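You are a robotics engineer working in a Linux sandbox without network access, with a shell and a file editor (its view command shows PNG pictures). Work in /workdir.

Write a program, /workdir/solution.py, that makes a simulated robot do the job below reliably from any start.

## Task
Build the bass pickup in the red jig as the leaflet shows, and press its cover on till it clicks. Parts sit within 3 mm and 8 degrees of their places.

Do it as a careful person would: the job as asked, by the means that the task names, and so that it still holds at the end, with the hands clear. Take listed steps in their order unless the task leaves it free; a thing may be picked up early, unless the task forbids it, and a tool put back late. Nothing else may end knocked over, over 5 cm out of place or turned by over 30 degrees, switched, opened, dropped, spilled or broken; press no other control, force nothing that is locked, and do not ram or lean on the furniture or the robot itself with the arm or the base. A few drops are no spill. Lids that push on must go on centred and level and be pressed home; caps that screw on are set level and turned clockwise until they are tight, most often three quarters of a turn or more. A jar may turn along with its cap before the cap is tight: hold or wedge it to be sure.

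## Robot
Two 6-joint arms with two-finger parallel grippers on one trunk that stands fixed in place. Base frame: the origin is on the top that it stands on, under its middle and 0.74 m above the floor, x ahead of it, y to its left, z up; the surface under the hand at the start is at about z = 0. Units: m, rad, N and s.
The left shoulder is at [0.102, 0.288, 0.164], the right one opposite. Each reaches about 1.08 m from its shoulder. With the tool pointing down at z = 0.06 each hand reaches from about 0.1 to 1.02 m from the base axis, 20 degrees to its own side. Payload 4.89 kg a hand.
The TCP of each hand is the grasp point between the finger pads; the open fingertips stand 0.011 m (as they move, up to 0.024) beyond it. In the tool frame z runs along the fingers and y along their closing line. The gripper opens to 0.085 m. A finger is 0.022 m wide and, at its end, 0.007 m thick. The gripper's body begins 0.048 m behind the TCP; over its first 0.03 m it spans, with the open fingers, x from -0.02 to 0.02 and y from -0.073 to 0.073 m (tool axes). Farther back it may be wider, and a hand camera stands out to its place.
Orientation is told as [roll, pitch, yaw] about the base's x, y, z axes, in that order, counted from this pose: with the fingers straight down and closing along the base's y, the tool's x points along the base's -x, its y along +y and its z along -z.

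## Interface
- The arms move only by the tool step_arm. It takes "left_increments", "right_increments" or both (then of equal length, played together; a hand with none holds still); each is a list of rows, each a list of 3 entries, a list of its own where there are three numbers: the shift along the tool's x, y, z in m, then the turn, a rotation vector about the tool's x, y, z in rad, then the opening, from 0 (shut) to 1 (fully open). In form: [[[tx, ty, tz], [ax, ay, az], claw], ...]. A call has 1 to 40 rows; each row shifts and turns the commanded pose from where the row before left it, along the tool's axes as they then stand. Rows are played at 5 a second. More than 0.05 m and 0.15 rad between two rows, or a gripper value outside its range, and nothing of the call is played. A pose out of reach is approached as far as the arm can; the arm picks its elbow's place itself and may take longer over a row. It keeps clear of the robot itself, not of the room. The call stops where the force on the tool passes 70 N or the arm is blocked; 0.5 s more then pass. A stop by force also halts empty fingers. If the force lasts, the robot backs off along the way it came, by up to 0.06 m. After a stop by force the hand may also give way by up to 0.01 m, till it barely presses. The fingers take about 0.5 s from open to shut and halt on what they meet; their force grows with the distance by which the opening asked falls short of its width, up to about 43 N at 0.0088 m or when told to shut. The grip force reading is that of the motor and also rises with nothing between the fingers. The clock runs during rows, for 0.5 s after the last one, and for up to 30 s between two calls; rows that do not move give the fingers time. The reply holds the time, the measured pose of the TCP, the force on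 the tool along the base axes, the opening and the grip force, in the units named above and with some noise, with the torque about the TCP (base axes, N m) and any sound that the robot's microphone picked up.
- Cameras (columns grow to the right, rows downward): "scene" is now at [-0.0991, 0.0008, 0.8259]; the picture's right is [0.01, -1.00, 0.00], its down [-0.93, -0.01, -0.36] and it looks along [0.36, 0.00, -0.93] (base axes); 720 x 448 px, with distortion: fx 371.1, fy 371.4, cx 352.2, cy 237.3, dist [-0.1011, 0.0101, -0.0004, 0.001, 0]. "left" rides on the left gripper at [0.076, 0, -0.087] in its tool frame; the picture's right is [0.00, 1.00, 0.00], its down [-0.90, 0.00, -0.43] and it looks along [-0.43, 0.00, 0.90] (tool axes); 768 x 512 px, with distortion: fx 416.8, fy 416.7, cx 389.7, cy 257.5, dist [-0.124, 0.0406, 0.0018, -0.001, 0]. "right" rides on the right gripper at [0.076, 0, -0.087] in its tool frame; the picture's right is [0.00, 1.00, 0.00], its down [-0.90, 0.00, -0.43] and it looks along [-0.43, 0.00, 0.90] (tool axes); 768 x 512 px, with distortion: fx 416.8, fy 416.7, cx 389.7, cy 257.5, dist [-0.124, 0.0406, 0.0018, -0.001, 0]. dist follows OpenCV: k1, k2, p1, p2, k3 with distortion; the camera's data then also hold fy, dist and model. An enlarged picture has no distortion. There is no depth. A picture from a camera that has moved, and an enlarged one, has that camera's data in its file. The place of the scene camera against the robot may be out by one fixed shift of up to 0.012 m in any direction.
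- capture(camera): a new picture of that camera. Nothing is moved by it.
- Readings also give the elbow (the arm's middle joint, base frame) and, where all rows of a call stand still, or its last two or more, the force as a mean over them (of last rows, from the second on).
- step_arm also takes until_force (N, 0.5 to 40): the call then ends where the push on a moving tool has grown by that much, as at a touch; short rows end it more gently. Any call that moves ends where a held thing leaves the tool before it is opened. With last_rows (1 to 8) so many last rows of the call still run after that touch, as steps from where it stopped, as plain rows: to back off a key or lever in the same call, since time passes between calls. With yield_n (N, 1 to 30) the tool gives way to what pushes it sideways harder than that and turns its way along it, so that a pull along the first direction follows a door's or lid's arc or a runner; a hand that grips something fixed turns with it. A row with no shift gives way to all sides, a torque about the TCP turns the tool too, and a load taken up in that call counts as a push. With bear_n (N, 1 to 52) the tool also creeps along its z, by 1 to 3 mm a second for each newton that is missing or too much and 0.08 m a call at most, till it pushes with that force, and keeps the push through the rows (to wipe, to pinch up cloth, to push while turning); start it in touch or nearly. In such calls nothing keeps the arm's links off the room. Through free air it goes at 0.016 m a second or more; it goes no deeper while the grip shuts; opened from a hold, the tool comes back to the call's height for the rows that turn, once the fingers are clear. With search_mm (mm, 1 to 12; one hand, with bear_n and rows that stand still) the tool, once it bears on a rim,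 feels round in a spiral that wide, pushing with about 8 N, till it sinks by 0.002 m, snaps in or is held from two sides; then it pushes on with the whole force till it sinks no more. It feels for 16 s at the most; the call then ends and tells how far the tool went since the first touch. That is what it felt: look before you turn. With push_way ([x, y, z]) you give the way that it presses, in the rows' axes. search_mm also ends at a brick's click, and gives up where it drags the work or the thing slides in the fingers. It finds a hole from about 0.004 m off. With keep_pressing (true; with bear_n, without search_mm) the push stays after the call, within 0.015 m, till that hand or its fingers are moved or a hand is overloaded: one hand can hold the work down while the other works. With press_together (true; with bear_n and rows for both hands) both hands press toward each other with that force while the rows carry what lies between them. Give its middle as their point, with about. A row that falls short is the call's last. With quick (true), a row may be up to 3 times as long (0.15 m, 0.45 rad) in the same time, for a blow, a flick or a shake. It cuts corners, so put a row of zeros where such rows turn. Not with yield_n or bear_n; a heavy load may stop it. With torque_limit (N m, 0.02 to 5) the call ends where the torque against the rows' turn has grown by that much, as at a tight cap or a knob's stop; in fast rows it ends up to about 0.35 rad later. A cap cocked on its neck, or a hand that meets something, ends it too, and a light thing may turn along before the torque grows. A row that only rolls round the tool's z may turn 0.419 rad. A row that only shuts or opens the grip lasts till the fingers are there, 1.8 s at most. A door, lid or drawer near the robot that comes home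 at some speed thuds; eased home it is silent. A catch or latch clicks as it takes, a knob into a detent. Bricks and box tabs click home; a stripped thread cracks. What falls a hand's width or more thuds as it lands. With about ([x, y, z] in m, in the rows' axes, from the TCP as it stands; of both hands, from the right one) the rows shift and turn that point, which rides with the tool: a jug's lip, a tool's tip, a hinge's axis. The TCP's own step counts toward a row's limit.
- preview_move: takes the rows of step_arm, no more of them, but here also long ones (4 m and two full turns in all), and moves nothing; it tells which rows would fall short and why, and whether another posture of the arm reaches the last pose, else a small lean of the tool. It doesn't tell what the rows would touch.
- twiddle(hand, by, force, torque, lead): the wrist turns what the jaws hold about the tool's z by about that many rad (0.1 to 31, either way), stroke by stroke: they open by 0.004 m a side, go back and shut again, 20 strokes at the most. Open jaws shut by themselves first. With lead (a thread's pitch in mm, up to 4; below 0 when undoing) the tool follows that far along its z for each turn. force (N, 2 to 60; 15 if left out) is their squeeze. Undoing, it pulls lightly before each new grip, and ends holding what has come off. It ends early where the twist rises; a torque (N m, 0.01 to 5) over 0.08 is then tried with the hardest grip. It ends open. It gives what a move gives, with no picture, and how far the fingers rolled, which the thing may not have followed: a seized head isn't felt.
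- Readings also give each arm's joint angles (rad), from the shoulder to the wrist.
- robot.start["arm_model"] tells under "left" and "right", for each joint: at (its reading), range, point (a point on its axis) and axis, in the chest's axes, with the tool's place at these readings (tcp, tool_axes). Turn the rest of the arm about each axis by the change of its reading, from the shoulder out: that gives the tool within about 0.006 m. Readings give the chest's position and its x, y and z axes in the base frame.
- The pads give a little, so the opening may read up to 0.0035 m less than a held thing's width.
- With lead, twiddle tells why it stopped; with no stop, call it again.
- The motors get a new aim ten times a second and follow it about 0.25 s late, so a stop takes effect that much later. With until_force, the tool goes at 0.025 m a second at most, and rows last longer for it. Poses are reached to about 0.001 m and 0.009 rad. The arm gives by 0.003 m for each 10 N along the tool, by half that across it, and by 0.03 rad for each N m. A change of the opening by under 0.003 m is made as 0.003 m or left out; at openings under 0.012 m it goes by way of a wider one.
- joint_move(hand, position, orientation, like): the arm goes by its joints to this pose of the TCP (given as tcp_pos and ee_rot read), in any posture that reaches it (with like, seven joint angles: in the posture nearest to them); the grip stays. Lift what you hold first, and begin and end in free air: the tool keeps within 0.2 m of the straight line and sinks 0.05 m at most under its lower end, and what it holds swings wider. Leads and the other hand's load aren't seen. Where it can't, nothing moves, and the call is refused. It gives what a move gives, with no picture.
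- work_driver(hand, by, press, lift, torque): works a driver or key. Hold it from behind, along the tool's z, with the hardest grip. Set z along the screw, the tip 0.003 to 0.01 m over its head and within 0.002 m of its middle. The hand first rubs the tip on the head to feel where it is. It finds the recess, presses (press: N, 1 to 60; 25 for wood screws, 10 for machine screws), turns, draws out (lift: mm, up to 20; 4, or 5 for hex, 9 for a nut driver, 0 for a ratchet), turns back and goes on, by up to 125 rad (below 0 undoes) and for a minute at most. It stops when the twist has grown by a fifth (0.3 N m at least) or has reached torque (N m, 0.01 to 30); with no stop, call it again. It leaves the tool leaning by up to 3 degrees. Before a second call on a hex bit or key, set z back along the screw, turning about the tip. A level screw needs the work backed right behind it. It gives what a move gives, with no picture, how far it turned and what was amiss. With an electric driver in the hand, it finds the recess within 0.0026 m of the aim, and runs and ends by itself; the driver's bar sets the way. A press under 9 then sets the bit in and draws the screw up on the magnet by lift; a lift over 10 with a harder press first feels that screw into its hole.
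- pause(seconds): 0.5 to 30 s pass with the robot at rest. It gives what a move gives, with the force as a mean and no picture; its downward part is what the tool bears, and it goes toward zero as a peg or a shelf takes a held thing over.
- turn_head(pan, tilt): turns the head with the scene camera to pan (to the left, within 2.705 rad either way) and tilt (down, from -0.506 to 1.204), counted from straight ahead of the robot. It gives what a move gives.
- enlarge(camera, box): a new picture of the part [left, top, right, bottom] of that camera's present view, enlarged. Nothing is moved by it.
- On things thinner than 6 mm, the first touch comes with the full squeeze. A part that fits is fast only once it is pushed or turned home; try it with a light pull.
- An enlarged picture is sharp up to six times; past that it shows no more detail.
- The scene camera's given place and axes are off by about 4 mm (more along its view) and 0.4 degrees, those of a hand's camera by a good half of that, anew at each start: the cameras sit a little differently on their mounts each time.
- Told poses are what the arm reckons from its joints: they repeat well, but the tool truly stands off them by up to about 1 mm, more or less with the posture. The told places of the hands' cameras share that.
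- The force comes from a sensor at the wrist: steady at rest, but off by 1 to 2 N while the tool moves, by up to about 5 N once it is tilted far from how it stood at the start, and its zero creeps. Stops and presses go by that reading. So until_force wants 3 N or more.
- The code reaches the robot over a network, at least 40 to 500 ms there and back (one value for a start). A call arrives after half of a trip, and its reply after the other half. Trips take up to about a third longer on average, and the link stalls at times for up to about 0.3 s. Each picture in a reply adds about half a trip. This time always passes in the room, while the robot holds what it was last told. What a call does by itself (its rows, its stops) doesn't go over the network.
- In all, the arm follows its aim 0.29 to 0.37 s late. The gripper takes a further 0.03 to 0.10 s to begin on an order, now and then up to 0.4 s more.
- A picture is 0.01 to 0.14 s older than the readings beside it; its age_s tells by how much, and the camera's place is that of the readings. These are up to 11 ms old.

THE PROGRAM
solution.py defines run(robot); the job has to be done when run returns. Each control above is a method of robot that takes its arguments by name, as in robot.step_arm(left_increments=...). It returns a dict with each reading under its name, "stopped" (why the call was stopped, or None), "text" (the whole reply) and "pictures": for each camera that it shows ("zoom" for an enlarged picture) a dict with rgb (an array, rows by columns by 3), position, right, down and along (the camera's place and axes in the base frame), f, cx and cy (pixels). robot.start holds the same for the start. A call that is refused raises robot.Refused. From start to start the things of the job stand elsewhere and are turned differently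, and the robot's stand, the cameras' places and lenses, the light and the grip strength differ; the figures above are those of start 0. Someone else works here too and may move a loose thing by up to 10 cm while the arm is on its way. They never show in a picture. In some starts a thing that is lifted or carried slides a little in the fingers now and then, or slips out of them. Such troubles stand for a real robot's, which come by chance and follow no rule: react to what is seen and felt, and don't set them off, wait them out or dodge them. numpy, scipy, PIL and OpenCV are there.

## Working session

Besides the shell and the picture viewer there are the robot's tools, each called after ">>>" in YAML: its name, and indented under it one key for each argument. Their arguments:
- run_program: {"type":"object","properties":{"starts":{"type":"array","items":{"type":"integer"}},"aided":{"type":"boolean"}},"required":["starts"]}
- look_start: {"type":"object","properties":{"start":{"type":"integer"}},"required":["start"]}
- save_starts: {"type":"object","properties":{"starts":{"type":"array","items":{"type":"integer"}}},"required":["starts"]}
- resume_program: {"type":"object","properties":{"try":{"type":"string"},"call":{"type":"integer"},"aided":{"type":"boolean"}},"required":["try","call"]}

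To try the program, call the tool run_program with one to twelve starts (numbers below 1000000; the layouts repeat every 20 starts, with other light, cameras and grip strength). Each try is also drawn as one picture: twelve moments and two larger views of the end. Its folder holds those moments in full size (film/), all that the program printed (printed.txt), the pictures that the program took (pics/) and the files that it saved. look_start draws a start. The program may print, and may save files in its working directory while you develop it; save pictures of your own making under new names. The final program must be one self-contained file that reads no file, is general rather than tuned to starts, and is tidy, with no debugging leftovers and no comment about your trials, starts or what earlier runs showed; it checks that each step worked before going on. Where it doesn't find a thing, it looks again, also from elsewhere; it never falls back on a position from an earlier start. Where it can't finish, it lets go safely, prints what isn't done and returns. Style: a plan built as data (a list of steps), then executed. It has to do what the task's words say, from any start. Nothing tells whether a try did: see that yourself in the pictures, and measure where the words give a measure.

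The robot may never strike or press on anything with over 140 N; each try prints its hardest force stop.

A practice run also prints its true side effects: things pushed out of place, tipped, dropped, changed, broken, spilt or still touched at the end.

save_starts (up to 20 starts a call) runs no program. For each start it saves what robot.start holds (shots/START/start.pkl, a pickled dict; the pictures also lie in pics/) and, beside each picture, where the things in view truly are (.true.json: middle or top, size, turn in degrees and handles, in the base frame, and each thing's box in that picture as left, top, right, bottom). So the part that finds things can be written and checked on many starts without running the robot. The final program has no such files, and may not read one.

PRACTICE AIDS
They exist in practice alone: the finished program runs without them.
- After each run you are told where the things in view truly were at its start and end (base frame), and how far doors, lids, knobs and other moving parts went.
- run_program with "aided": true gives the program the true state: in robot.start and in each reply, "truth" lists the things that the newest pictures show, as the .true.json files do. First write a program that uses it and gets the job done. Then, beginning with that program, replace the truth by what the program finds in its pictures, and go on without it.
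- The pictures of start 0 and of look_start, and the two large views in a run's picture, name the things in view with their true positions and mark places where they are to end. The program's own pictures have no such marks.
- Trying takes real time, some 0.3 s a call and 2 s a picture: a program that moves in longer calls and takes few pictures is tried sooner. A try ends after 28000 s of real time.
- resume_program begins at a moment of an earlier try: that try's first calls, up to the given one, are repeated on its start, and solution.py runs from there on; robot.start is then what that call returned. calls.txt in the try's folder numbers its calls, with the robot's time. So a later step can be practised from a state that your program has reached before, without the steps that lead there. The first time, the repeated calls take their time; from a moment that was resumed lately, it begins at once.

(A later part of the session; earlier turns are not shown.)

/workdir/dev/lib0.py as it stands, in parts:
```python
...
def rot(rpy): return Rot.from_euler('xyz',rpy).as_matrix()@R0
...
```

```bash
cd /workdir; cat $(ls -d runs/* | tail -1)/printed.txt | cut -c1-230
```

```text
right -> [ 0.45 -0.38  0.35] [0. 0. 0.] got [ 0.4501 -0.3794  0.3498] [-0.002, 0.0, 0.0] None t 2.0 F [-0.1, 0.8, 0.2] gap 0.0852 J [-0.244, -0.293, 0.0, 1.812, 1.518, 1.573, -0.244] []
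left -> [0.33 0.04 0.08] [0. 0. 0.] got [0.3296 0.0408 0.0802] [0.0, 0.0, 0.0] None t 5.4 F [0.0, -0.4, 0.1] gap 0.0852 J [0.66, 0.129, 0.0, 2.178, 2.309, 1.571, 0.66] []
[0, 0, 0] 1 [0.3295, 0.0407, 0.0801] [0.0, 0.0, 0.0] [0.66, 0.131, 0.0, 2.178, 2.309, 1.571, 0.66] [0.2, -0.4, 0.0] 0.0852 None 6.5
[0, 0, 0] 1 [0.3295, 0.0407, 0.0801] [0.0, 0.0, 0.0] [0.66, 0.131, 0.0, 2.178, 2.309, 1.571, 0.66] [0.2, -0.1, 0.1] 0.0852 None 7.5
[0, 0, 0] 1 [0.3295, 0.0408, 0.0801] [0.0, 0.0, 0.0] [0.66, 0.131, 0.0, 2.178, 2.309, 1.571, 0.66] [0.1, -0.2, 0.0] 0.0852 None 8.6
[0.0002, 0, 0] 1 [0.3295, 0.0407, 0.0801] [0.0, 0.0, 0.0] [0.66, 0.131, 0.0, 2.178, 2.309, 1.571, 0.66] [0.1, -0.3, 0.1] 0.0852 None 9.7
[0.0002, 0, 0] 1 [0.3295, 0.0407, 0.0801] [0.0, 0.0, 0.0] [0.66, 0.131, 0.0, 2.178, 2.309, 1.571, 0.66] [0.0, -0.5, 0.2] 0.0852 None 10.7
[0.0002, 0, 0] 1 [0.3295, 0.0407, 0.0801] [0.0, 0.0, 0.0] [0.66, 0.131, 0.0, 2.178, 2.309, 1.571, 0.66] [0.4, -0.2, 0.2] 0.0852 None 11.8
[0.0002, 0, 0] 1 [0.3288, 0.0406, 0.08] [0.0, 0.0, 0.0] [0.661, 0.129, 0.0, 2.178, 2.309, 1.571, 0.661] [0.1, -0.3, 0.2] 0.0852 None 12.8
[0.0002, 0, 0] 1 [0.3288, 0.0406, 0.08] [0.0, 0.0, 0.0] [0.661, 0.129, 0.0, 2.178, 2.309, 1.571, 0.661] [0.1, -0.1, 0.2] 0.0852 None 13.9
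[0.0002, 0, 0] 1 [0.3288, 0.0406, 0.08] [0.0, 0.0, 0.0] [0.661, 0.129, 0.0, 2.178, 2.309, 1.571, 0.661] [0.1, -0.2, -0.1] 0.0852 None 15.0
[0.0002, 0, 0] 1 [0.3288, 0.0406, 0.08] [0.0, 0.0, 0.0] [0.661, 0.129, 0.0, 2.178, 2.309, 1.571, 0.661] [-0.3, -0.1, 0.0] 0.0852 None 16.0
[0.0002, 0, 0] 1 [0.3288, 0.0406, 0.08] [0.0, 0.0, 0.0] [0.661, 0.129, 0.0, 2.178, 2.309, 1.571, 0.661] [0.0, 0.0, -0.1] 0.0852 None 17.1
[0, 0.0002, 0] 1 [0.3288, 0.0406, 0.08] [0.0, 0.0, 0.0] [0.661, 0.129, 0.0, 2.178, 2.309, 1.571, 0.661] [0.0, -0.2, 0.3] 0.0852 None 18.1
[0, 0.0002, 0] 1 [0.3288, 0.0406, 0.08] [0.0, 0.0, 0.0] [0.661, 0.129, 0.0, 2.178, 2.309, 1.571, 0.661] [-0.1, -0.1, 0.1] 0.0852 None 19.2
[0, 0.0002, 0] 1 [0.3288, 0.0406, 0.08] [0.0, 0.0, 0.0] [0.661, 0.129, 0.0, 2.178, 2.309, 1.571, 0.661] [0.0, -0.2, 0.2] 0.0852 None 20.2
[0, 0.0002, 0] 1 [0.3284, 0.0416, 0.0799] [0.0, 0.0, 0.0] [0.66, 0.127, 0.0, 2.182, 2.309, 1.571, 0.66] [0.8, -0.2, -0.2] 0.0852 None 21.3
[0, 0.0002, 0] 1 [0.3284, 0.0416, 0.0799] [0.0, 0.0, 0.0] [0.66, 0.127, 0.0, 2.182, 2.309, 1.571, 0.66] [0.9, -0.2, -0.1] 0.0852 None 22.4
[0, 0.0002, 0] 1 [0.3284, 0.0416, 0.0799] [0.0, 0.0, 0.0] [0.66, 0.127, 0.0, 2.182, 2.309, 1.571, 0.66] [0.7, -0.2, -0.1] 0.0852 None 23.4
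[0, 0.0002, 0] 1 [0.3284, 0.0416, 0.0799] [0.0, 0.0, 0.0] [0.66, 0.127, 0.0, 2.182, 2.309, 1.571, 0.66] [0.5, -0.3, -0.1] 0.0852 None 24.5
[0, 0.0002, 0] 1 [0.3284, 0.0416, 0.0799] [0.0, 0.0, 0.0] [0.66, 0.127, 0.0, 2.182, 2.309, 1.571, 0.66] [0.5, -0.2, -0.1] 0.0852 None 25.6
[0, -0.0005, 0] 1 [0.3284, 0.0416, 0.0799] [0.0, 0.0, 0.0] [0.66, 0.127, 0.0, 2.182, 2.309, 1.571, 0.66] [0.6, -0.1, 0.0] 0.0852 None 26.6
[0, -0.0005, 0] 1 [0.3284, 0.0416, 0.0799] [0.0, 0.0, 0.0] [0.66, 0.127, 0.0, 2.182, 2.309, 1.571, 0.66] [0.7, -0.4, -0.3] 0.0852 None 27.7
[0, -0.0005, 0] 1 [0.3286, 0.0404, 0.0798] [0.0, 0.0, 0.0] [0.661, 0.129, 0.0, 2.178, 2.309, 1.571, 0.661] [0.5, -0.3, -0.1] 0.0852 None 28.7
[0, -0.0005, 0] 1 [0.3286, 0.0405, 0.0798] [0.0, 0.0, 0.0] [0.661, 0.129, 0.0, 2.178, 2.309, 1.571, 0.661] [0.6, -0.1, 0.0] 0.0852 None 29.8
[0, 0, 0.0003] 1 [0.3286, 0.0405, 0.0798] [0.0, 0.0, 0.0] [0.661, 0.129, 0.0, 2.178, 2.309, 1.571, 0.661] [0.7, -0.1, -0.1] 0.0852 None 30.8
[0, 0, 0.0003] 1 [0.3286, 0.0405, 0.0798] [0.0, 0.0, 0.0] [0.661, 0.129, 0.0, 2.178, 2.309, 1.571, 0.661] [0.3, 0.1, -0.1] 0.0852 None 31.9
[0, 0, 0.0003] 1 [0.3287, 0.0405, 0.0787] [0.0, 0.0, 0.0] [0.661, 0.131, 0.0, 2.18, 2.313, 1.571, 0.661] [0.5, 0.1, 0.4] 0.0852 None 32.9
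[0, 0, 0.0003] 1 [0.3287, 0.0405, 0.0788] [0.0, 0.0, 0.0] [0.661, 0.131, 0.0, 2.18, 2.313, 1.571, 0.661] [0.1, -0.1, 0.3] 0.0852 None 34.0
[0, 0, 0.002] 10 [0.3285, 0.0402, 0.0586] [0.0, -0.002, 0.0] [0.663, 0.173, 0.0, 2.201, 2.375, 1.571, 0.663] [0.5, -0.1, 0.5] 0.0852 None 36.9
[0, 0, 0] 1 [0.3284, 0.0403, 0.0585] [0.0, 0.0, 0.0] [0.663, 0.173, 0.0, 2.201, 2.375, 1.571, 0.663] [0.5, -0.2, 0.8] 0.0852 None 37.9
[0, 0, -0.002] 10 [0.3281, 0.0398, 0.079] [0.0, -0.002, 0.0] [0.665, 0.131, 0.0, 2.18, 2.313, 1.571, 0.663] [-0.2, -0.5, 0.1] 0.0852 None 40.8
[0, 0, 0] 1 [0.3281, 0.0398, 0.079] [0.0, 0.0, 0.0] [0.665, 0.131, 0.0, 2.18, 2.313, 1.571, 0.663] [-0.3, -0.4, -0.2] 0.0852 None 41.8
left -> [0.33  0.04  0.055] [0. 0. 0.] got [0.3302 0.04   0.055 ] [0.0, 0.0, 0.0] None t 43.7 F [-0.5, -0.4, 0.4] gap 0.0852 J [0.661, 0.182, 0.0, 2.203, 2.386, 1.571, 0.661] []
[0, 0, 0.002] 20 [0.3301, 0.0399, 0.0327] [0.0, 0.0, 0.0] [0.661, 0.232, 0.0, 2.222, 2.454, 1.573, 0.661] [0.0, -0.4, 2.1] 0.0852 stopped in row 14 (left hand): the force on the tool changed by as much as was asked; the commanded 
[0, 0, 0] 3 [0.3301, 0.0399, 0.0328] [0.0, 0.0, 0.0] [0.661, 0.232, 0.0, 2.222, 2.454, 1.573, 0.661] [0.2, -0.5, 1.6] 0.0852 None 48.6
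left -> [0.33  0.04  0.055] [0. 0. 0.] got [0.3299 0.0402 0.0547] [0.002, 0.0, 0.0] None t 50.5 F [0.1, 0.0, -0.4] gap 0.068 J [0.661, 0.183, 0.0, 2.201, 2.382, 1.573, 0.661] []
[0, 0, 0.002] 20 [0.3301, 0.0407, 0.0369] [0.002, 0.0, 0.0] [0.661, 0.222, 0.0, 2.218, 2.44, 1.573, 0.66] [-0.1, 0.4, 0.8] 0.068 stopped in row 11 (left hand): the force on the tool changed by as much as was asked; the commanded p
[0, 0, 0] 3 [0.3301, 0.0407, 0.0369] [0.002, 0.0, 0.0] [0.661, 0.222, 0.0, 2.218, 2.44, 1.573, 0.66] [-0.2, 0.7, 0.4] 0.068 None 54.9
left -> [0.33  0.04  0.055] [0. 0. 0.] got [0.3302 0.0398 0.0551] [0.002, 0.0, 0.0] None t 56.7 F [0.0, 0.7, -0.5] gap 0.054 J [0.661, 0.183, 0.0, 2.199, 2.382, 1.573, 0.661] []
[0, 0, 0.002] 20 [0.3301, 0.0395, 0.04] [0.002, 0.0, 0.0] [0.661, 0.216, 0.0, 2.213, 2.429, 1.573, 0.661] [-0.2, 0.3, 1.4] 0.054 stopped in row 10 (left hand): the force on the tool changed by as much as was asked; the commanded p
[0, 0, 0] 3 [0.3301, 0.0395, 0.04] [0.002, 0.0, 0.0] [0.663, 0.216, 0.0, 2.213, 2.429, 1.573, 0.661] [0.0, -0.2, 0.8] 0.054 None 60.9
left -> [0.33  0.04  0.055] [0. 0. 0.] got [0.33   0.0406 0.0553] [-0.007, -0.002, 0.0] None t 62.8 F [-0.1, -0.5, 0.4] gap 0.038 J [0.658, 0.178, 0.0, 2.208, 2.391, 1.566, 0.658] []
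[0, 0, 0.002] 20 [0.33, 0.0406, 0.0426] [-0.007, -0.002, 0.0] [0.658, 0.206, 0.0, 2.218, 2.429, 1.566, 0.658] [0.6, -0.1, -0.1] 0.038 stopped in row 8 (left hand): the force on the tool changed by as much as was asked; the command
[0, 0, 0] 3 [0.33, 0.0406, 0.0427] [-0.007, -0.002, 0.0] [0.658, 0.206, 0.0, 2.218, 2.431, 1.566, 0.658] [0.5, 0.0, 0.0] 0.038 None 66.6
left -> [0.33  0.04  0.055] [0. 0. 0.] got [0.33   0.0397 0.055 ] [0.002, 0.0, 0.0] None t 68.5 F [0.6, -0.1, -0.3] gap 0.0232 J [0.663, 0.183, 0.0, 2.201, 2.382, 1.573, 0.661] []
[0, 0, 0.002] 20 [0.33, 0.0394, 0.044] [0.002, 0.0, 0.0] [0.663, 0.208, 0.0, 2.21, 2.417, 1.573, 0.661] [0.3, -0.3, -0.2] 0.0232 stopped in row 8 (left hand): the force on the tool changed by as much as was asked; the commanded po
[0, 0, 0] 3 [0.3301, 0.0394, 0.044] [0.002, 0.0, 0.0] [0.663, 0.208, 0.0, 2.21, 2.417, 1.573, 0.663] [0.4, -0.4, -0.7] 0.0232 None 72.2
left -> [0.33  0.04  0.055] [0. 0. 0.] got [0.3301 0.0402 0.055 ] [0.002, 0.0, 0.0] None t 74.1 F [0.6, 0.1, -0.4] gap 0.01 J [0.661, 0.182, 0.0, 2.201, 2.382, 1.573, 0.661] []
[0, 0, 0.002] 20 [0.3303, 0.0402, 0.0444] [0.002, 0.0, 0.0] [0.661, 0.206, 0.0, 2.211, 2.417, 1.573, 0.661] [-0.6, -0.2, 1.0] 0.01 stopped in row 8 (left hand): the force on the tool changed by as much as was asked; the commanded 
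[0, 0, 0] 3 [0.3304, 0.0402, 0.0444] [0.002, 0.0, 0.0] [0.661, 0.206, 0.0, 2.211, 2.417, 1.573, 0.661] [-0.3, -0.2, 0.5] 0.01 None 77.8
left -> [0.33  0.04  0.055] [0. 0. 0.] got [0.3296 0.0404 0.0545] [0.002, 0.0, 0.0] None t 79.7 F [0.2, 0.0, 0.2] gap 0.0 J [0.663, 0.183, 0.0, 2.203, 2.384, 1.573, 0.661] []
[0, 0, 0.002] 20 [0.3296, 0.0399, 0.0438] [0.002, 0.0, 0.0] [0.663, 0.206, 0.0, 2.211, 2.417, 1.573, 0.661] [0.3, -0.1, 0.5] 0.0 stopped in row 8 (left hand): the force on the tool changed by as much as was asked; the commanded po
[0, 0, 0] 3 [0.3296, 0.0399, 0.0438] [0.002, 0.0, 0.0] [0.663, 0.206, 0.0, 2.211, 2.417, 1.573, 0.661] [0.1, 0.2, 0.0] 0.0 None 83.5
```

```bash
cd /workdir; cat dev/lib0.py > solution.py; cat >> solution.py <<'E'
def run(robot):
    rng=np.random.default_rng(0)
    hand='left'
    cp=np.array(robot.start['left_tcp_pos']); cR=rot(robot.start['left_ee_rot'])
    def play(way,still=1,**kw):
        nonlocal cp,cR
        rows=[]
        for q,Q in way:
            rv=Rot.from_matrix(cR.T@Q).as_rotvec()
            n=int(max(1,np.ceil(np.linalg.norm(q-cp)/0.04),np.ceil(np.linalg.norm(rv)/0.13)))
            d=(q-cp)/n; dR=Rot.from_rotvec(rv/n).as_matrix()
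            for i in range(n):
                rows.append([(cR.T@d).tolist(),(rv/n).tolist(),0.3]); cR=cR@dR
            cp=q;cR=Q
        rows+=[[[0,0,0],[0,0,0],0.3]]*still
        r=robot.step_arm(left_increments=rows,**kw)
        p=np.array(r['left_tcp_pos']); R=rot(r['left_ee_rot'])
        return np.r_[(p-cp)*1e3,Rot.from_matrix(R@cR.T).as_rotvec()*1e3]
    play([(np.array([0.45,0.18,0.35]),rot([0,0,0])),(np.array([0.33,0.04,0.2]),rot([0,0,0]))])
    np.set_printoptions(precision=2,suppress=True,linewidth=200)
    def tgt(): return np.array([0.33,0.04,0.1])+rng.uniform(-0.02,0.02,3), rot(rng.uniform(-0.05,0.05,3)*[1,1,6])
    def rep(n,E):
        E=np.array(E); print(n,'mean',E.mean(0),'sd',E.std(0),'max',abs(E-E.mean(0)).max(0))
    N=8
    rep('direct',[play([tgt()]) for i in range(N)])
    rep('direct s3',[play([tgt()],still=3) for i in range(N)])
    E=[];E2=[];E3=[]
    for i in range(N):
        p,R=tgt(); E.append(play([(p+[0,0,0.005],R@Rot.from_rotvec([0,0,0.04]).as_matrix()),(p,R)],still=2))
        d=np.r_[rng.uniform(-5e-4,5e-4,2),-0.005]; E2.append(play([(p+d,R)],still=2))
        E3.append(play([(p+d+[0,0,-0.003*k],R) for k in range(1,6)],still=2,until_force=5))
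    rep('twist',E); rep('then 5mm down',E2); rep('then until',E3)
    E=[]
    for i in range(N):
        p,R=tgt(); E.append(play([(p+[0,0,0.01],R),(p,R)],still=2))
    rep('drop',E)
    p,R=tgt(); play([(p,R)])
    for i in range(10):
        R=Rot.from_rotvec([0.002,0,0]).as_matrix()@R; p=p+[0,0,0.005*(-1)**i]
        print(play([(p,R)],still=2))
E
```

```text
(no output)
```

>>> run_program:
  starts: [2]

```text
start 2: the program ran to its end; ended at 109 s after 60 calls; force stops 0; side effects: none; picture: runs/008_start2/film.png
truly, at the start (base frame, m): brass baseplate middle [0.325, 0.215, 0.027], turned -90.0 degrees; maple spacer middle [0.242, 0.265, 0.02], turned -90.0 degrees; maple spacer middle [0.242, 0.22, 0.02], turned -90.0 degrees; alnico bar middle [0.24, 0.15, 0.02], turned -90.0 degrees; wound coil middle [0.435, -0.093, 0.015], turned 71.0 degrees; wound coil middle [0.372, -0.173, 0.015], turned 74.0 degrees; pickup cover middle [0.412, 0.215, 0.02], turned -90.0 degrees; pickup leaflet middle [0.575, 0.09, 0.133], turned -90.0 degrees; yellow duster middle [0.432, -0.408, 0.022], its own corners [[0.554, -0.389, 0.021], [0.492, -0.415, 0.0], [0.324, -0.393, 0.002], [0.299, -0.414, 0.025]], 20% lying open; orange t-shirt middle [0.479, 0.482, 0.037], its own corners (two of the hem, then the upper outer ends) [[0.488, 0.566, 0.002], [0.505, 0.474, 0.002], [0.378, 0.465, 0.001], [0.553, 0.54, 0.001]], the middle of its top edge [0.416, 0.387, 0.002], 17% lying open; pickup jig middle [0.33, 0.04, 0.016], turned -90.0 degrees; pickup job board middle [0.33, 0.04, 0.009], turned -90.0 degrees
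truly, at the end (base frame, m): brass baseplate middle [0.325, 0.215, 0.027], turned -90.0 degrees; maple spacer middle [0.242, 0.265, 0.02], turned -90.0 degrees; maple spacer middle [0.242, 0.22, 0.02], turned -90.0 degrees; alnico bar middle [0.24, 0.15, 0.02], turned -90.0 degrees; wound coil middle [0.435, -0.093, 0.015], turned 71.0 degrees; wound coil middle [0.372, -0.173, 0.015], turned 74.0 degrees; pickup cover middle [0.412, 0.215, 0.02], turned -90.0 degrees; pickup jig middle [0.33, 0.04, 0.016], turned -90.0 degrees; pickup job board middle [0.33, 0.04, 0.009], turned -90.0 degrees; pickup leaflet middle [0.575, 0.09, 0.133], turned -90.0 degrees; yellow duster middle [0.432, -0.408, 0.022], its own corners [[0.554, -0.389, 0.021], [0.492, -0.415, 0.0], [0.324, -0.393, 0.002], [0.299, -0.414, 0.025]], 20% lying open
direct mean [ 0.55  0.48 -0.44 -0.28 -0.73 -0.  ] sd [0.26 0.21 0.24 2.92 1.1  2.65] max [0.48 0.31 0.46 6.12 2.47 5.85]
direct s3 mean [ 0.78  0.37 -0.38 -1.4  -0.58  0.51] sd [0.34 0.35 0.24 1.92 1.45 2.  ] max [0.62 0.68 0.39 2.45 2.68 3.77]
twist mean [ 1.13  0.67 -0.46  0.5   0.37  1.61] sd [0.37 0.43 0.16 1.2  2.14 1.63] max [0.6  0.58 0.34 2.08 4.15 2.82]
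then 5mm down mean [ 1.1   0.76 -0.56  0.64  0.07  1.48] sd [0.34 0.3  0.24 1.43 2.08 1.66] max [0.49 0.64 0.56 2.09 4.45 2.69]
then until mean [ 1.02  0.67 -0.47  0.39  0.11  1.48] sd [0.28 0.28 0.27 1.2  2.07 1.66] max [0.43 0.62 0.48 2.19 4.41 2.69]
drop mean [ 1.1   0.95 -0.73  0.35  0.66  2.03] sd [0.21 0.23 0.2  2.18 1.73 1.91] max [0.34 0.42 0.48 3.69 2.19 3.01]
[ 1.    1.04 -1.09 -3.03  1.59 -1.56]
[ 1.    0.64 -0.89  2.3  -0.44 -1.25]
[ 0.9   0.74 -0.59  0.3  -0.44 -1.26]
[ 1.    0.84 -0.49 -1.7  -0.44 -1.26]
[ 0.9   0.74 -0.79 -3.7  -0.44 -1.26]
[ 0.8   1.04 -0.49 -5.7  -0.44 -1.26]
[ 0.9   0.74 -0.69 -0.05  2.62  0.1 ]
[ 0.9   0.74 -1.09 -2.05  2.62  0.11]
[ 0.9   0.94 -0.79 -4.05  2.62  0.11]
[ 0.7   0.74 -1.09  2.68 -2.26 -2.52]
```

```bash
cd /workdir; python3 - <<'E'
import pickle,numpy as np
from scipy.spatial.transform import Rotation as Rot
R0=np.diag([-1.,1,-1]); A=[]
for s in range(20):
    d=pickle.load(open(f'shots/{s}/start.pkl','rb'))
    for h in ('left','right'):
        R=Rot.from_euler('xyz',d[h+'_ee_rot']).as_matrix()@R0; p=d['pictures'][h]
        C=np.array([p['right'],p['down'],p['along']]).T
        A.append(np.r_[R.T@(p['position']-d[h+'_tcp_pos']),Rot.from_matrix(R.T@C).as_euler('zyx'),(R.T@C)[:,2],p['f'],p['cx'],p['cy'],p['dist'][0]])
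A=np.array(A); np.set_printoptions(precision=5,suppress=True,linewidth=200); print(A.mean(0),A.std(0),sep='\n')
E
cat > dev/lib1.py <<'E'
import numpy as np, json, cv2
from scipy.spatial.transform import Rotation as Rot
R0=np.diag([-1.,1.,-1.])
def rot(rpy): return Rot.from_euler('xyz',rpy).as_matrix()@R0
def ypose(yaw,tilt=0,roll=0): return Rot.from_euler('ZYX',[yaw,tilt,roll]).as_matrix()@R0
def proj(p,X):
    R=np.array([p['right'],p['down'],p['along']]); c=(np.atleast_2d(X)-p['position'])@R.T
    x=c[:,0]/c[:,2]; y=c[:,1]/c[:,2]
    if 'dist' in p:
        k1,k2,p1,p2,k3=p['dist']; r2=x*x+y*y; g=1+k1*r2+k2*r2*r2
        x,y=x*g+2*p1*x*y+p2*(r2+2*x*x), y*g+p1*(r2+2*y*y)+2*p2*x*y
    return np.c_[p['f']*x+p['cx'],p.get('fy',p['f'])*y+p['cy']]
MR=np.array([[0,1,0],[-0.9030,0,-0.4297],[-0.4297,0,0.9030]]).T; MP=np.array([0.0755,0,-0.087])
class A:
    def __init__(s,robot,h):
        s.r=robot; s.h=h; s.last=robot.start; s.g=1.; s.cp,s.cR=s.pose()
    def pose(s): return np.array(s.last[s.h+'_tcp_pos']),rot(s.last[s.h+'_ee_rot'])
    def rows(s,way,step=0.04):
        rows=[]
        for q,Q in way:
            q=np.array(q,float); rv=Rot.from_matrix(s.cR.T@Q).as_rotvec()
            n=int(max(1,np.ceil(np.linalg.norm(q-s.cp)/step),np.ceil(np.linalg.norm(rv)/0.13)))
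            d=(q-s.cp)/n; dR=Rot.from_rotvec(rv/n).as_matrix()
            for i in range(n):
                rows.append([(s.cR.T@d).tolist(),(rv/n).tolist(),s.g]); s.cR=s.cR@dR
            s.cp=q;s.cR=Q
        return rows
    def go(s,*way,g=None,still=1,step=0.04,**kw):
        if g is not None: s.g=g
        rows=s.rows(way,step)+[[[0,0,0],[0,0,0],s.g]]*still
        for i in range(0,len(rows),40):
            s.last=s.r.step_arm(**{s.h+'_increments':rows[i:i+40]},**kw)
        p,R=s.pose()
        if np.linalg.norm(p-s.cp)>0.003 and not kw: print('short',s.h,s.cp,p,s.last['stopped'])
        if s.last['stopped']: s.cp=p
        else: s.cp=s.cp+0.5*(p-s.cp)
        return s.last
    def cam(s):
        p,R=s.pose(); C=R@MR
        return dict(position=p+R@MP,right=C[:,0],down=C[:,1],along=C[:,2],f=416.8,cx=389.7,cy=257.5,dist=[-0.124,0.0406,0.0018,-0.001,0])
    def zoom(s,X,r):
        c=s.cam(); u,v=proj(c,X)[0]; w=max(64,416.8*r/np.linalg.norm(X-c['position'])); hh=w*2/3
        return s.r.enlarge(camera=s.h,box=[int(max(0,u-w)),int(max(0,v-hh)),int(min(768,u+w)),int(min(512,v+hh))])
    def aim(s,X,d,yaw,tilt=0,roll=0):
        R=ypose(yaw,tilt,roll); return np.array(X)-R@(MR[:,2]*d+MP),R
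E
cat dev/lib1.py > solution.py; cat >> solution.py <<'E'
def run(robot):
    L=A(robot,'left'); R=A(robot,'right')
    R.go(([0.45,-0.38,0.35],ypose(0)))
    L.go(([0.45,0.18,0.35],ypose(0)),([0.33,0.04,0.2],ypose(0)))
    J=np.array([0.33,0.04,0.023])
    for yaw,tilt,d in ((0,0,0.17),(0,0,0.28),(1.3,0,0.17),(2.6,0,0.17),(0,0.44,0.17),(-1.3,0,0.17),(0,-0.2,0.17)):
        L.go(L.aim(J,d,yaw,tilt),still=2); L.zoom(J,0.09)
    for X,r in (([0.325,0.215,0.02],0.06),([0.242,0.22,0.02],0.04),([0.24,0.15,0.02],0.045),([0.412,0.215,0.03],0.06)):
        X=np.array(X)
        for yaw,tilt in ((0,0.44),(0.0,-0.1),(1.57,-0.1)):
            if X[0]>0.4 and tilt>0: tilt=0.15
            L.go(L.aim(X,0.18,yaw,tilt),still=2); L.zoom(X,r)
    L.go(([0.35,0.3,0.3],ypose(0)))
    R.go(([0.36,-0.2,0.2],ypose(0)))
    for X,r in (([0.36,-0.135,0.02],0.055),([0.224,-0.036,0.025],0.02),([0.27,-0.135,0.02],0.11)):
        X=np.array(X)
        for yaw,tilt in ((0,0.44),(0.0,-0.1),(1.57,-0.1)):
            R.go(R.aim(X,0.18,yaw,tilt),still=2); R.zoom(X,r)
    R.go(([0.33,-0.15,0.25],ypose(0)))
    G=np.array([0.33,0.12,0.15])
    L.go((G,ypose(0)))
    R.go(R.aim(G+[0,0,0.08],0.33,1.57,-0.9),still=2); robot.capture(camera='right')
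    for g in (1,0.5,0.1):
        L.go((G,ypose(1.57)),g=g,still=3); R.zoom(G+[0,0,0.05],0.16); robot.capture(camera='left')
E
```

```text
[  0.07576  -0.00006  -0.08707   1.57067  -0.44495   0.00043  -0.43041  -0.00038   0.90263 416.8     389.7     257.5      -0.124  ]
[0.00057 0.00074 0.0002  0.00117 0.00082 0.00105 0.00074 0.00096 0.00036 0.      0.      0.      0.     ]
```

>>> run_program:
  starts: [1]

```text
start 1: the program ran to its end; ended at 128 s after 73 calls; force stops 0; side effects: none; picture: runs/009_start1/film.png
truly, at the start (base frame, m): brass baseplate middle [0.325, 0.215, 0.027], turned -90.0 degrees; maple spacer middle [0.242, 0.265, 0.02], turned -90.0 degrees; maple spacer middle [0.242, 0.22, 0.02], turned -90.0 degrees; alnico bar middle [0.24, 0.15, 0.02], turned -90.0 degrees; wound coil middle [0.415, -0.135, 0.015], turned -90.0 degrees; wound coil middle [0.36, -0.135, 0.015], turned -90.0 degrees; pole piece middle [0.226, -0.116, 0.02], turned 126.0 degrees; pole piece middle [0.127, -0.09, 0.011], turned -104.0 degrees; pole piece middle [0.129, -0.212, 0.011], turned -69.0 degrees; pole piece middle [0.23, -0.212, 0.02], turned -74.0 degrees; pole piece middle [0.17, -0.106, 0.011], turned -175.0 degrees; pole piece middle [0.224, -0.036, 0.02], turned 24.0 degrees; pole piece middle [0.088, -0.159, 0.011], turned 131.0 degrees; pickup cover middle [0.412, 0.215, 0.02], turned -90.0 degrees; pickup leaflet middle [0.568, 0.071, 0.133], turned -90.0 degrees; yellow duster middle [0.432, -0.408, 0.022], its own corners [[0.554, -0.389, 0.021], [0.492, -0.415, 0.0], [0.324, -0.393, 0.002], [0.299, -0.414, 0.025]], 20% lying open
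truly, at the end (base frame, m): brass baseplate middle [0.325, 0.215, 0.027], turned -90.0 degrees; maple spacer middle [0.242, 0.265, 0.02], turned -90.0 degrees; maple spacer middle [0.242, 0.22, 0.02], turned -90.0 degrees; alnico bar middle [0.24, 0.15, 0.02], turned -90.0 degrees; wound coil middle [0.415, -0.135, 0.015], turned -90.0 degrees; wound coil middle [0.36, -0.135, 0.015], turned -90.0 degrees; pole piece middle [0.226, -0.116, 0.02], turned 126.0 degrees; pole piece middle [0.127, -0.09, 0.011], turned -104.0 degrees; pole piece middle [0.129, -0.212, 0.011], turned -69.0 degrees; pole piece middle [0.23, -0.212, 0.02], turned -74.0 degrees; pole piece middle [0.17, -0.106, 0.011], turned -175.0 degrees; pole piece middle [0.224, -0.036, 0.02], turned 24.0 degrees; pole piece middle [0.199, -0.282, 0.011], turned -81.0 degrees; pole piece middle [0.088, -0.159, 0.011], turned 131.0 degrees; pickup cover middle [0.412, 0.215, 0.02], turned -90.0 degrees; pickup jig middle [0.33, 0.04, 0.016], turned -90.0 degrees
short left [0.36054678 0.04       0.08213106] [0.3599 0.0344 0.0827] None
short left [0.31918865 0.04       0.08867117] [0.3203 0.044  0.0886] None
short left [0.3555053  0.215      0.08913122] [0.3882 0.2066 0.0887] None
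short left [0.31562181 0.215      0.09497832] [0.3346 0.2215 0.0948] None
short left [0.32499253 0.20562181 0.09497832] [0.3323 0.2094 0.0946] None
short left [0.2725053  0.22       0.08913122] [0.2799 0.2324 0.0889] None
short left [0.23262181 0.22       0.09497832] [0.2359 0.2357 0.0944] None
short left [0.24199253 0.21062181 0.09497832] [0.2397 0.2171 0.0951] None
short left [0.2705053  0.15       0.08913122] [0.2563 0.1484 0.0898] None
short left [0.23062181 0.15       0.09497832] [0.2242 0.1563 0.0955] None
short left [0.23999253 0.14062181 0.09497832] [0.2338 0.1416 0.0949] None
short left [0.42146329 0.215      0.10496763] [0.4298 0.1771 0.1046] None
short left [0.40262181 0.215      0.10497832] [0.4104 0.1997 0.1053] None
short left [0.41199253 0.20562181 0.10497832] [0.4155 0.1976 0.1049] None
short left [0.35 0.3  0.3 ] [0.3728 0.3082 0.2987] None
short left [0.33 0.12 0.15] [0.3052 0.1334 0.1511] None
short left [0.33 0.12 0.15] [0.3165 0.1237 0.1508] None
short left [0.33 0.12 0.15] [0.3227 0.1207 0.1509] None
short left [0.33 0.12 0.15] [0.3263 0.119  0.1507] None
```

```bash
cd /workdir; cat > dev/mont.py <<'E'
import sys,cv2,numpy as np,os
def mont(files,cols,w,out='dev/m.png'):
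    ims=[]
    for f in files:
        im=cv2.imread(f) if isinstance(f,str) else f
        h=w*2//3; sc=min(w/im.shape[1],h/im.shape[0]); r=cv2.resize(im,None,fx=sc,fy=sc,interpolation=cv2.INTER_AREA)
        c=np.zeros((h,w,3),np.uint8); r=r[:h,:w]; c[:r.shape[0],:r.shape[1]]=r
        if isinstance(f,str): cv2.putText(c,os.path.basename(f)[:-4],(3,14),0,0.5,(0,255,255),1)
        ims.append(c)
    while len(ims)%cols: ims.append(ims[0]*0)
    cv2.imwrite(out,np.vstack([np.hstack(ims[i:i+cols]) for i in range(0,len(ims),cols)]))
if __name__=='__main__': mont(sys.argv[3:],int(sys.argv[1]),int(sys.argv[2]))
E
d=$(ls -d runs/* | tail -1); ls $d/pics/*.png | xargs -n1 basename | tr '\n' ' '; python3 dev/mont.py 3 600 $(ls $d/pics/*zoom.png | sed -n '8,19p')
```

```text
000_left.png 000_right.png 000_scene.png 005_zoom.png 007_zoom.png 010_zoom.png 012_zoom.png 015_zoom.png 017_zoom.png 020_zoom.png 022_zoom.png 025_zoom.png 027_zoom.png 030_zoom.png 032_zoom.png 035_zoom.png 037_zoom.png 040_zoom.png 042_zoom.png 045_zoom.png 047_zoom.png 050_zoom.png 055_zoom.png 057_zoom.png 060_zoom.png 062_zoom.png 065_zoom.png 067_zoom.png 070_zoom.png 072_zoom.png 075_zoom.png 080_right.png 083_zoom.png 084_left.png 086_zoom.png 087_left.png 089_zoom.png 090_left.png 
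```

View /workdir/dev/m.png

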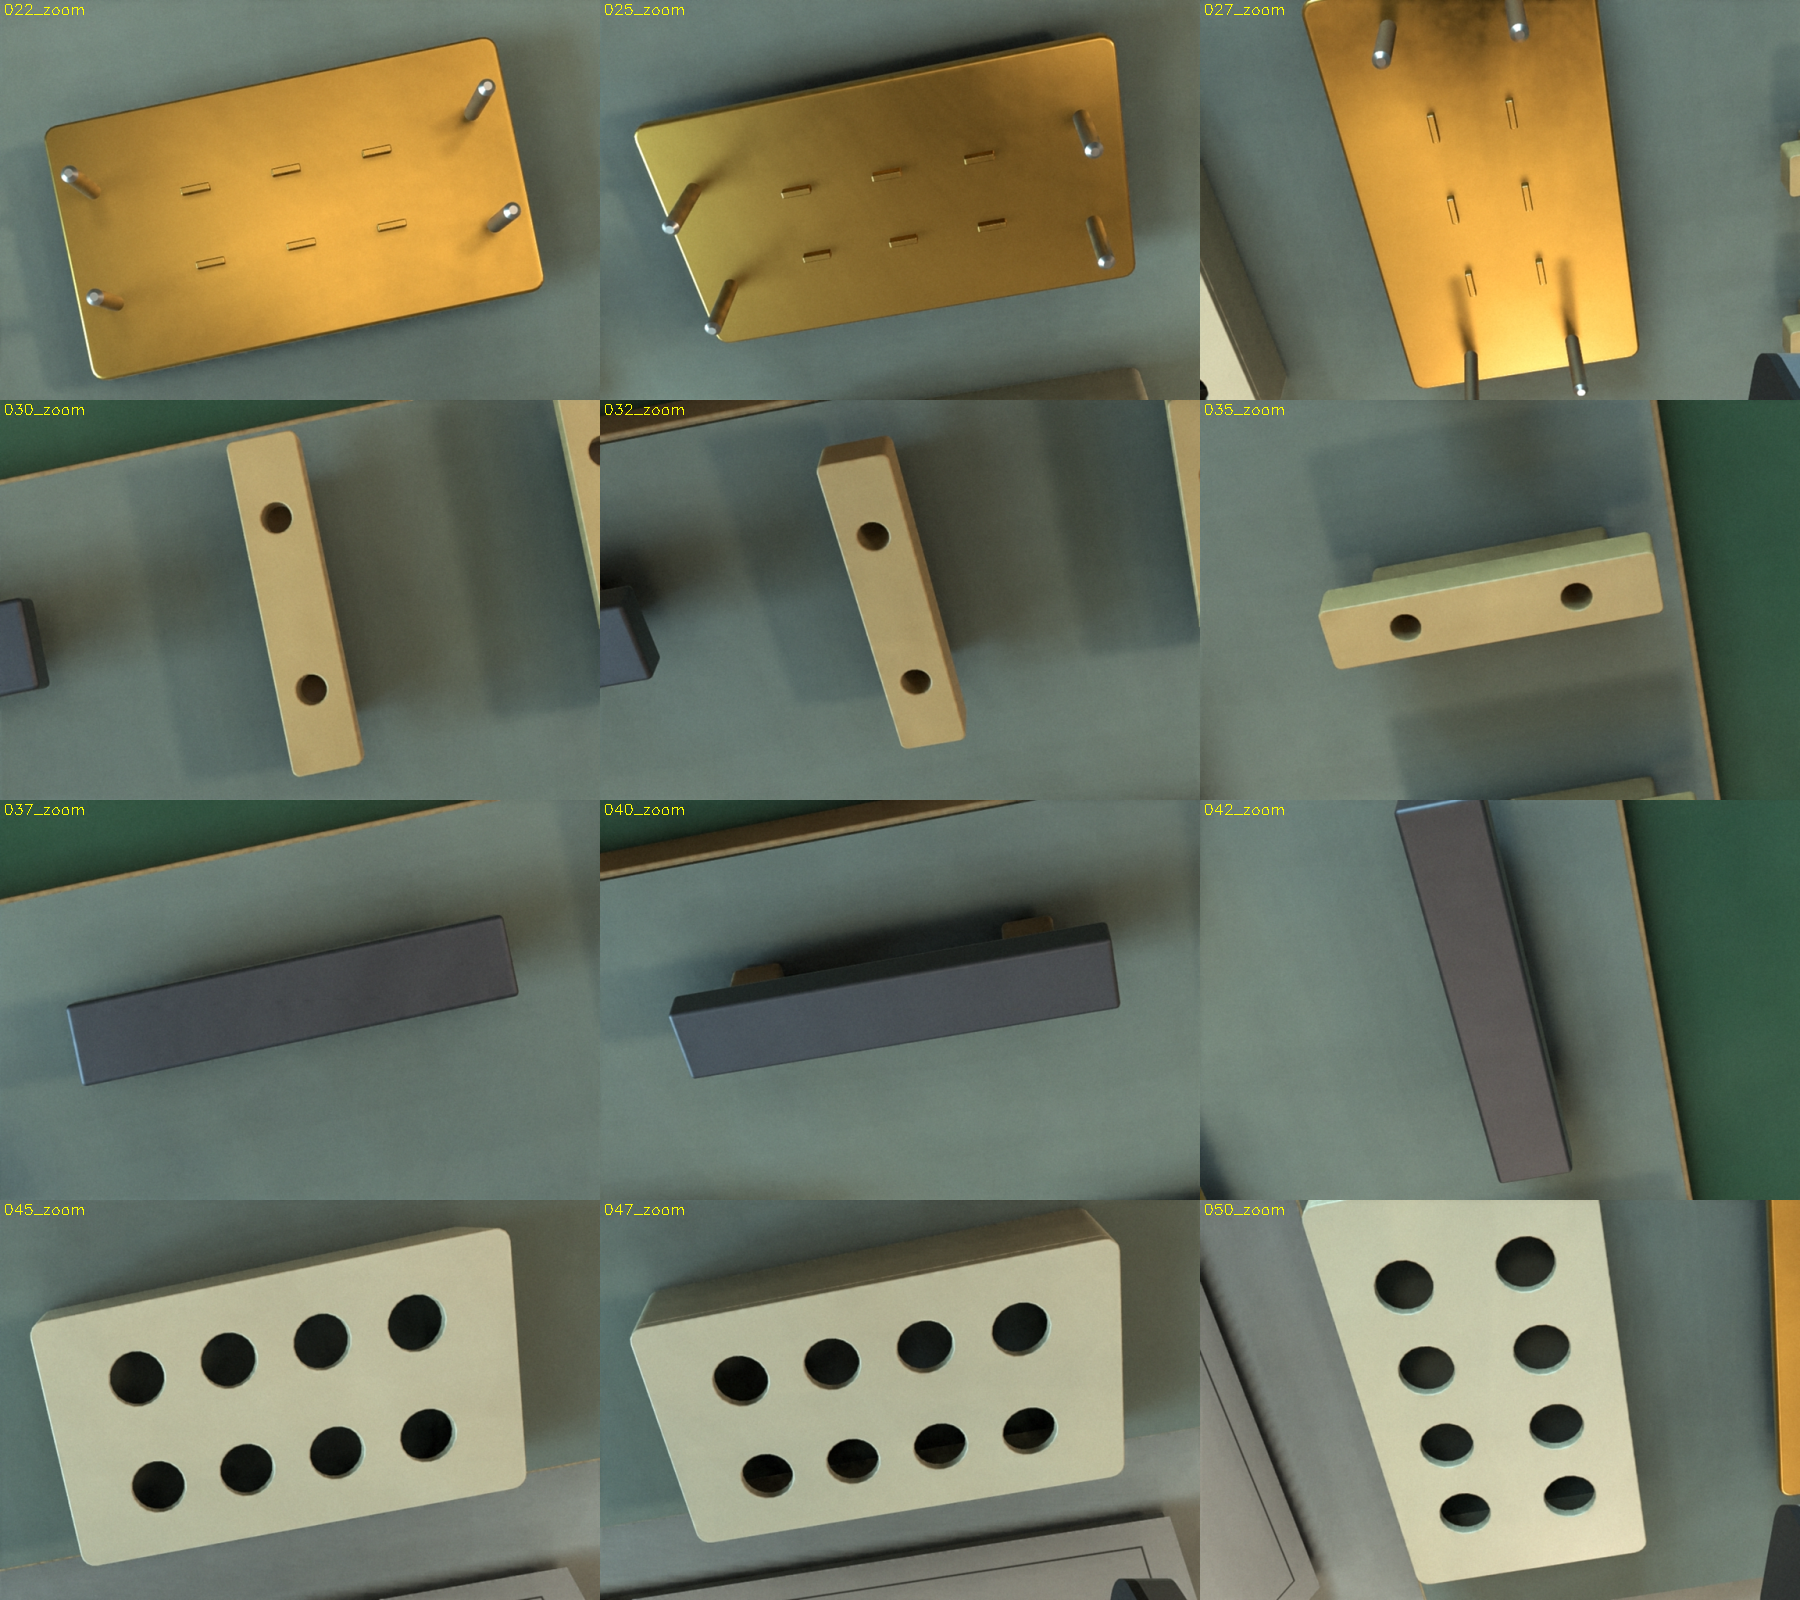

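```bash
cd /workdir; d=runs/009_start1; python3 dev/mont.py 3 560 $d/pics/{005,015,055,057,060,062,065,067,072,080,083,089}_*.png
```

```text
(no output)
```

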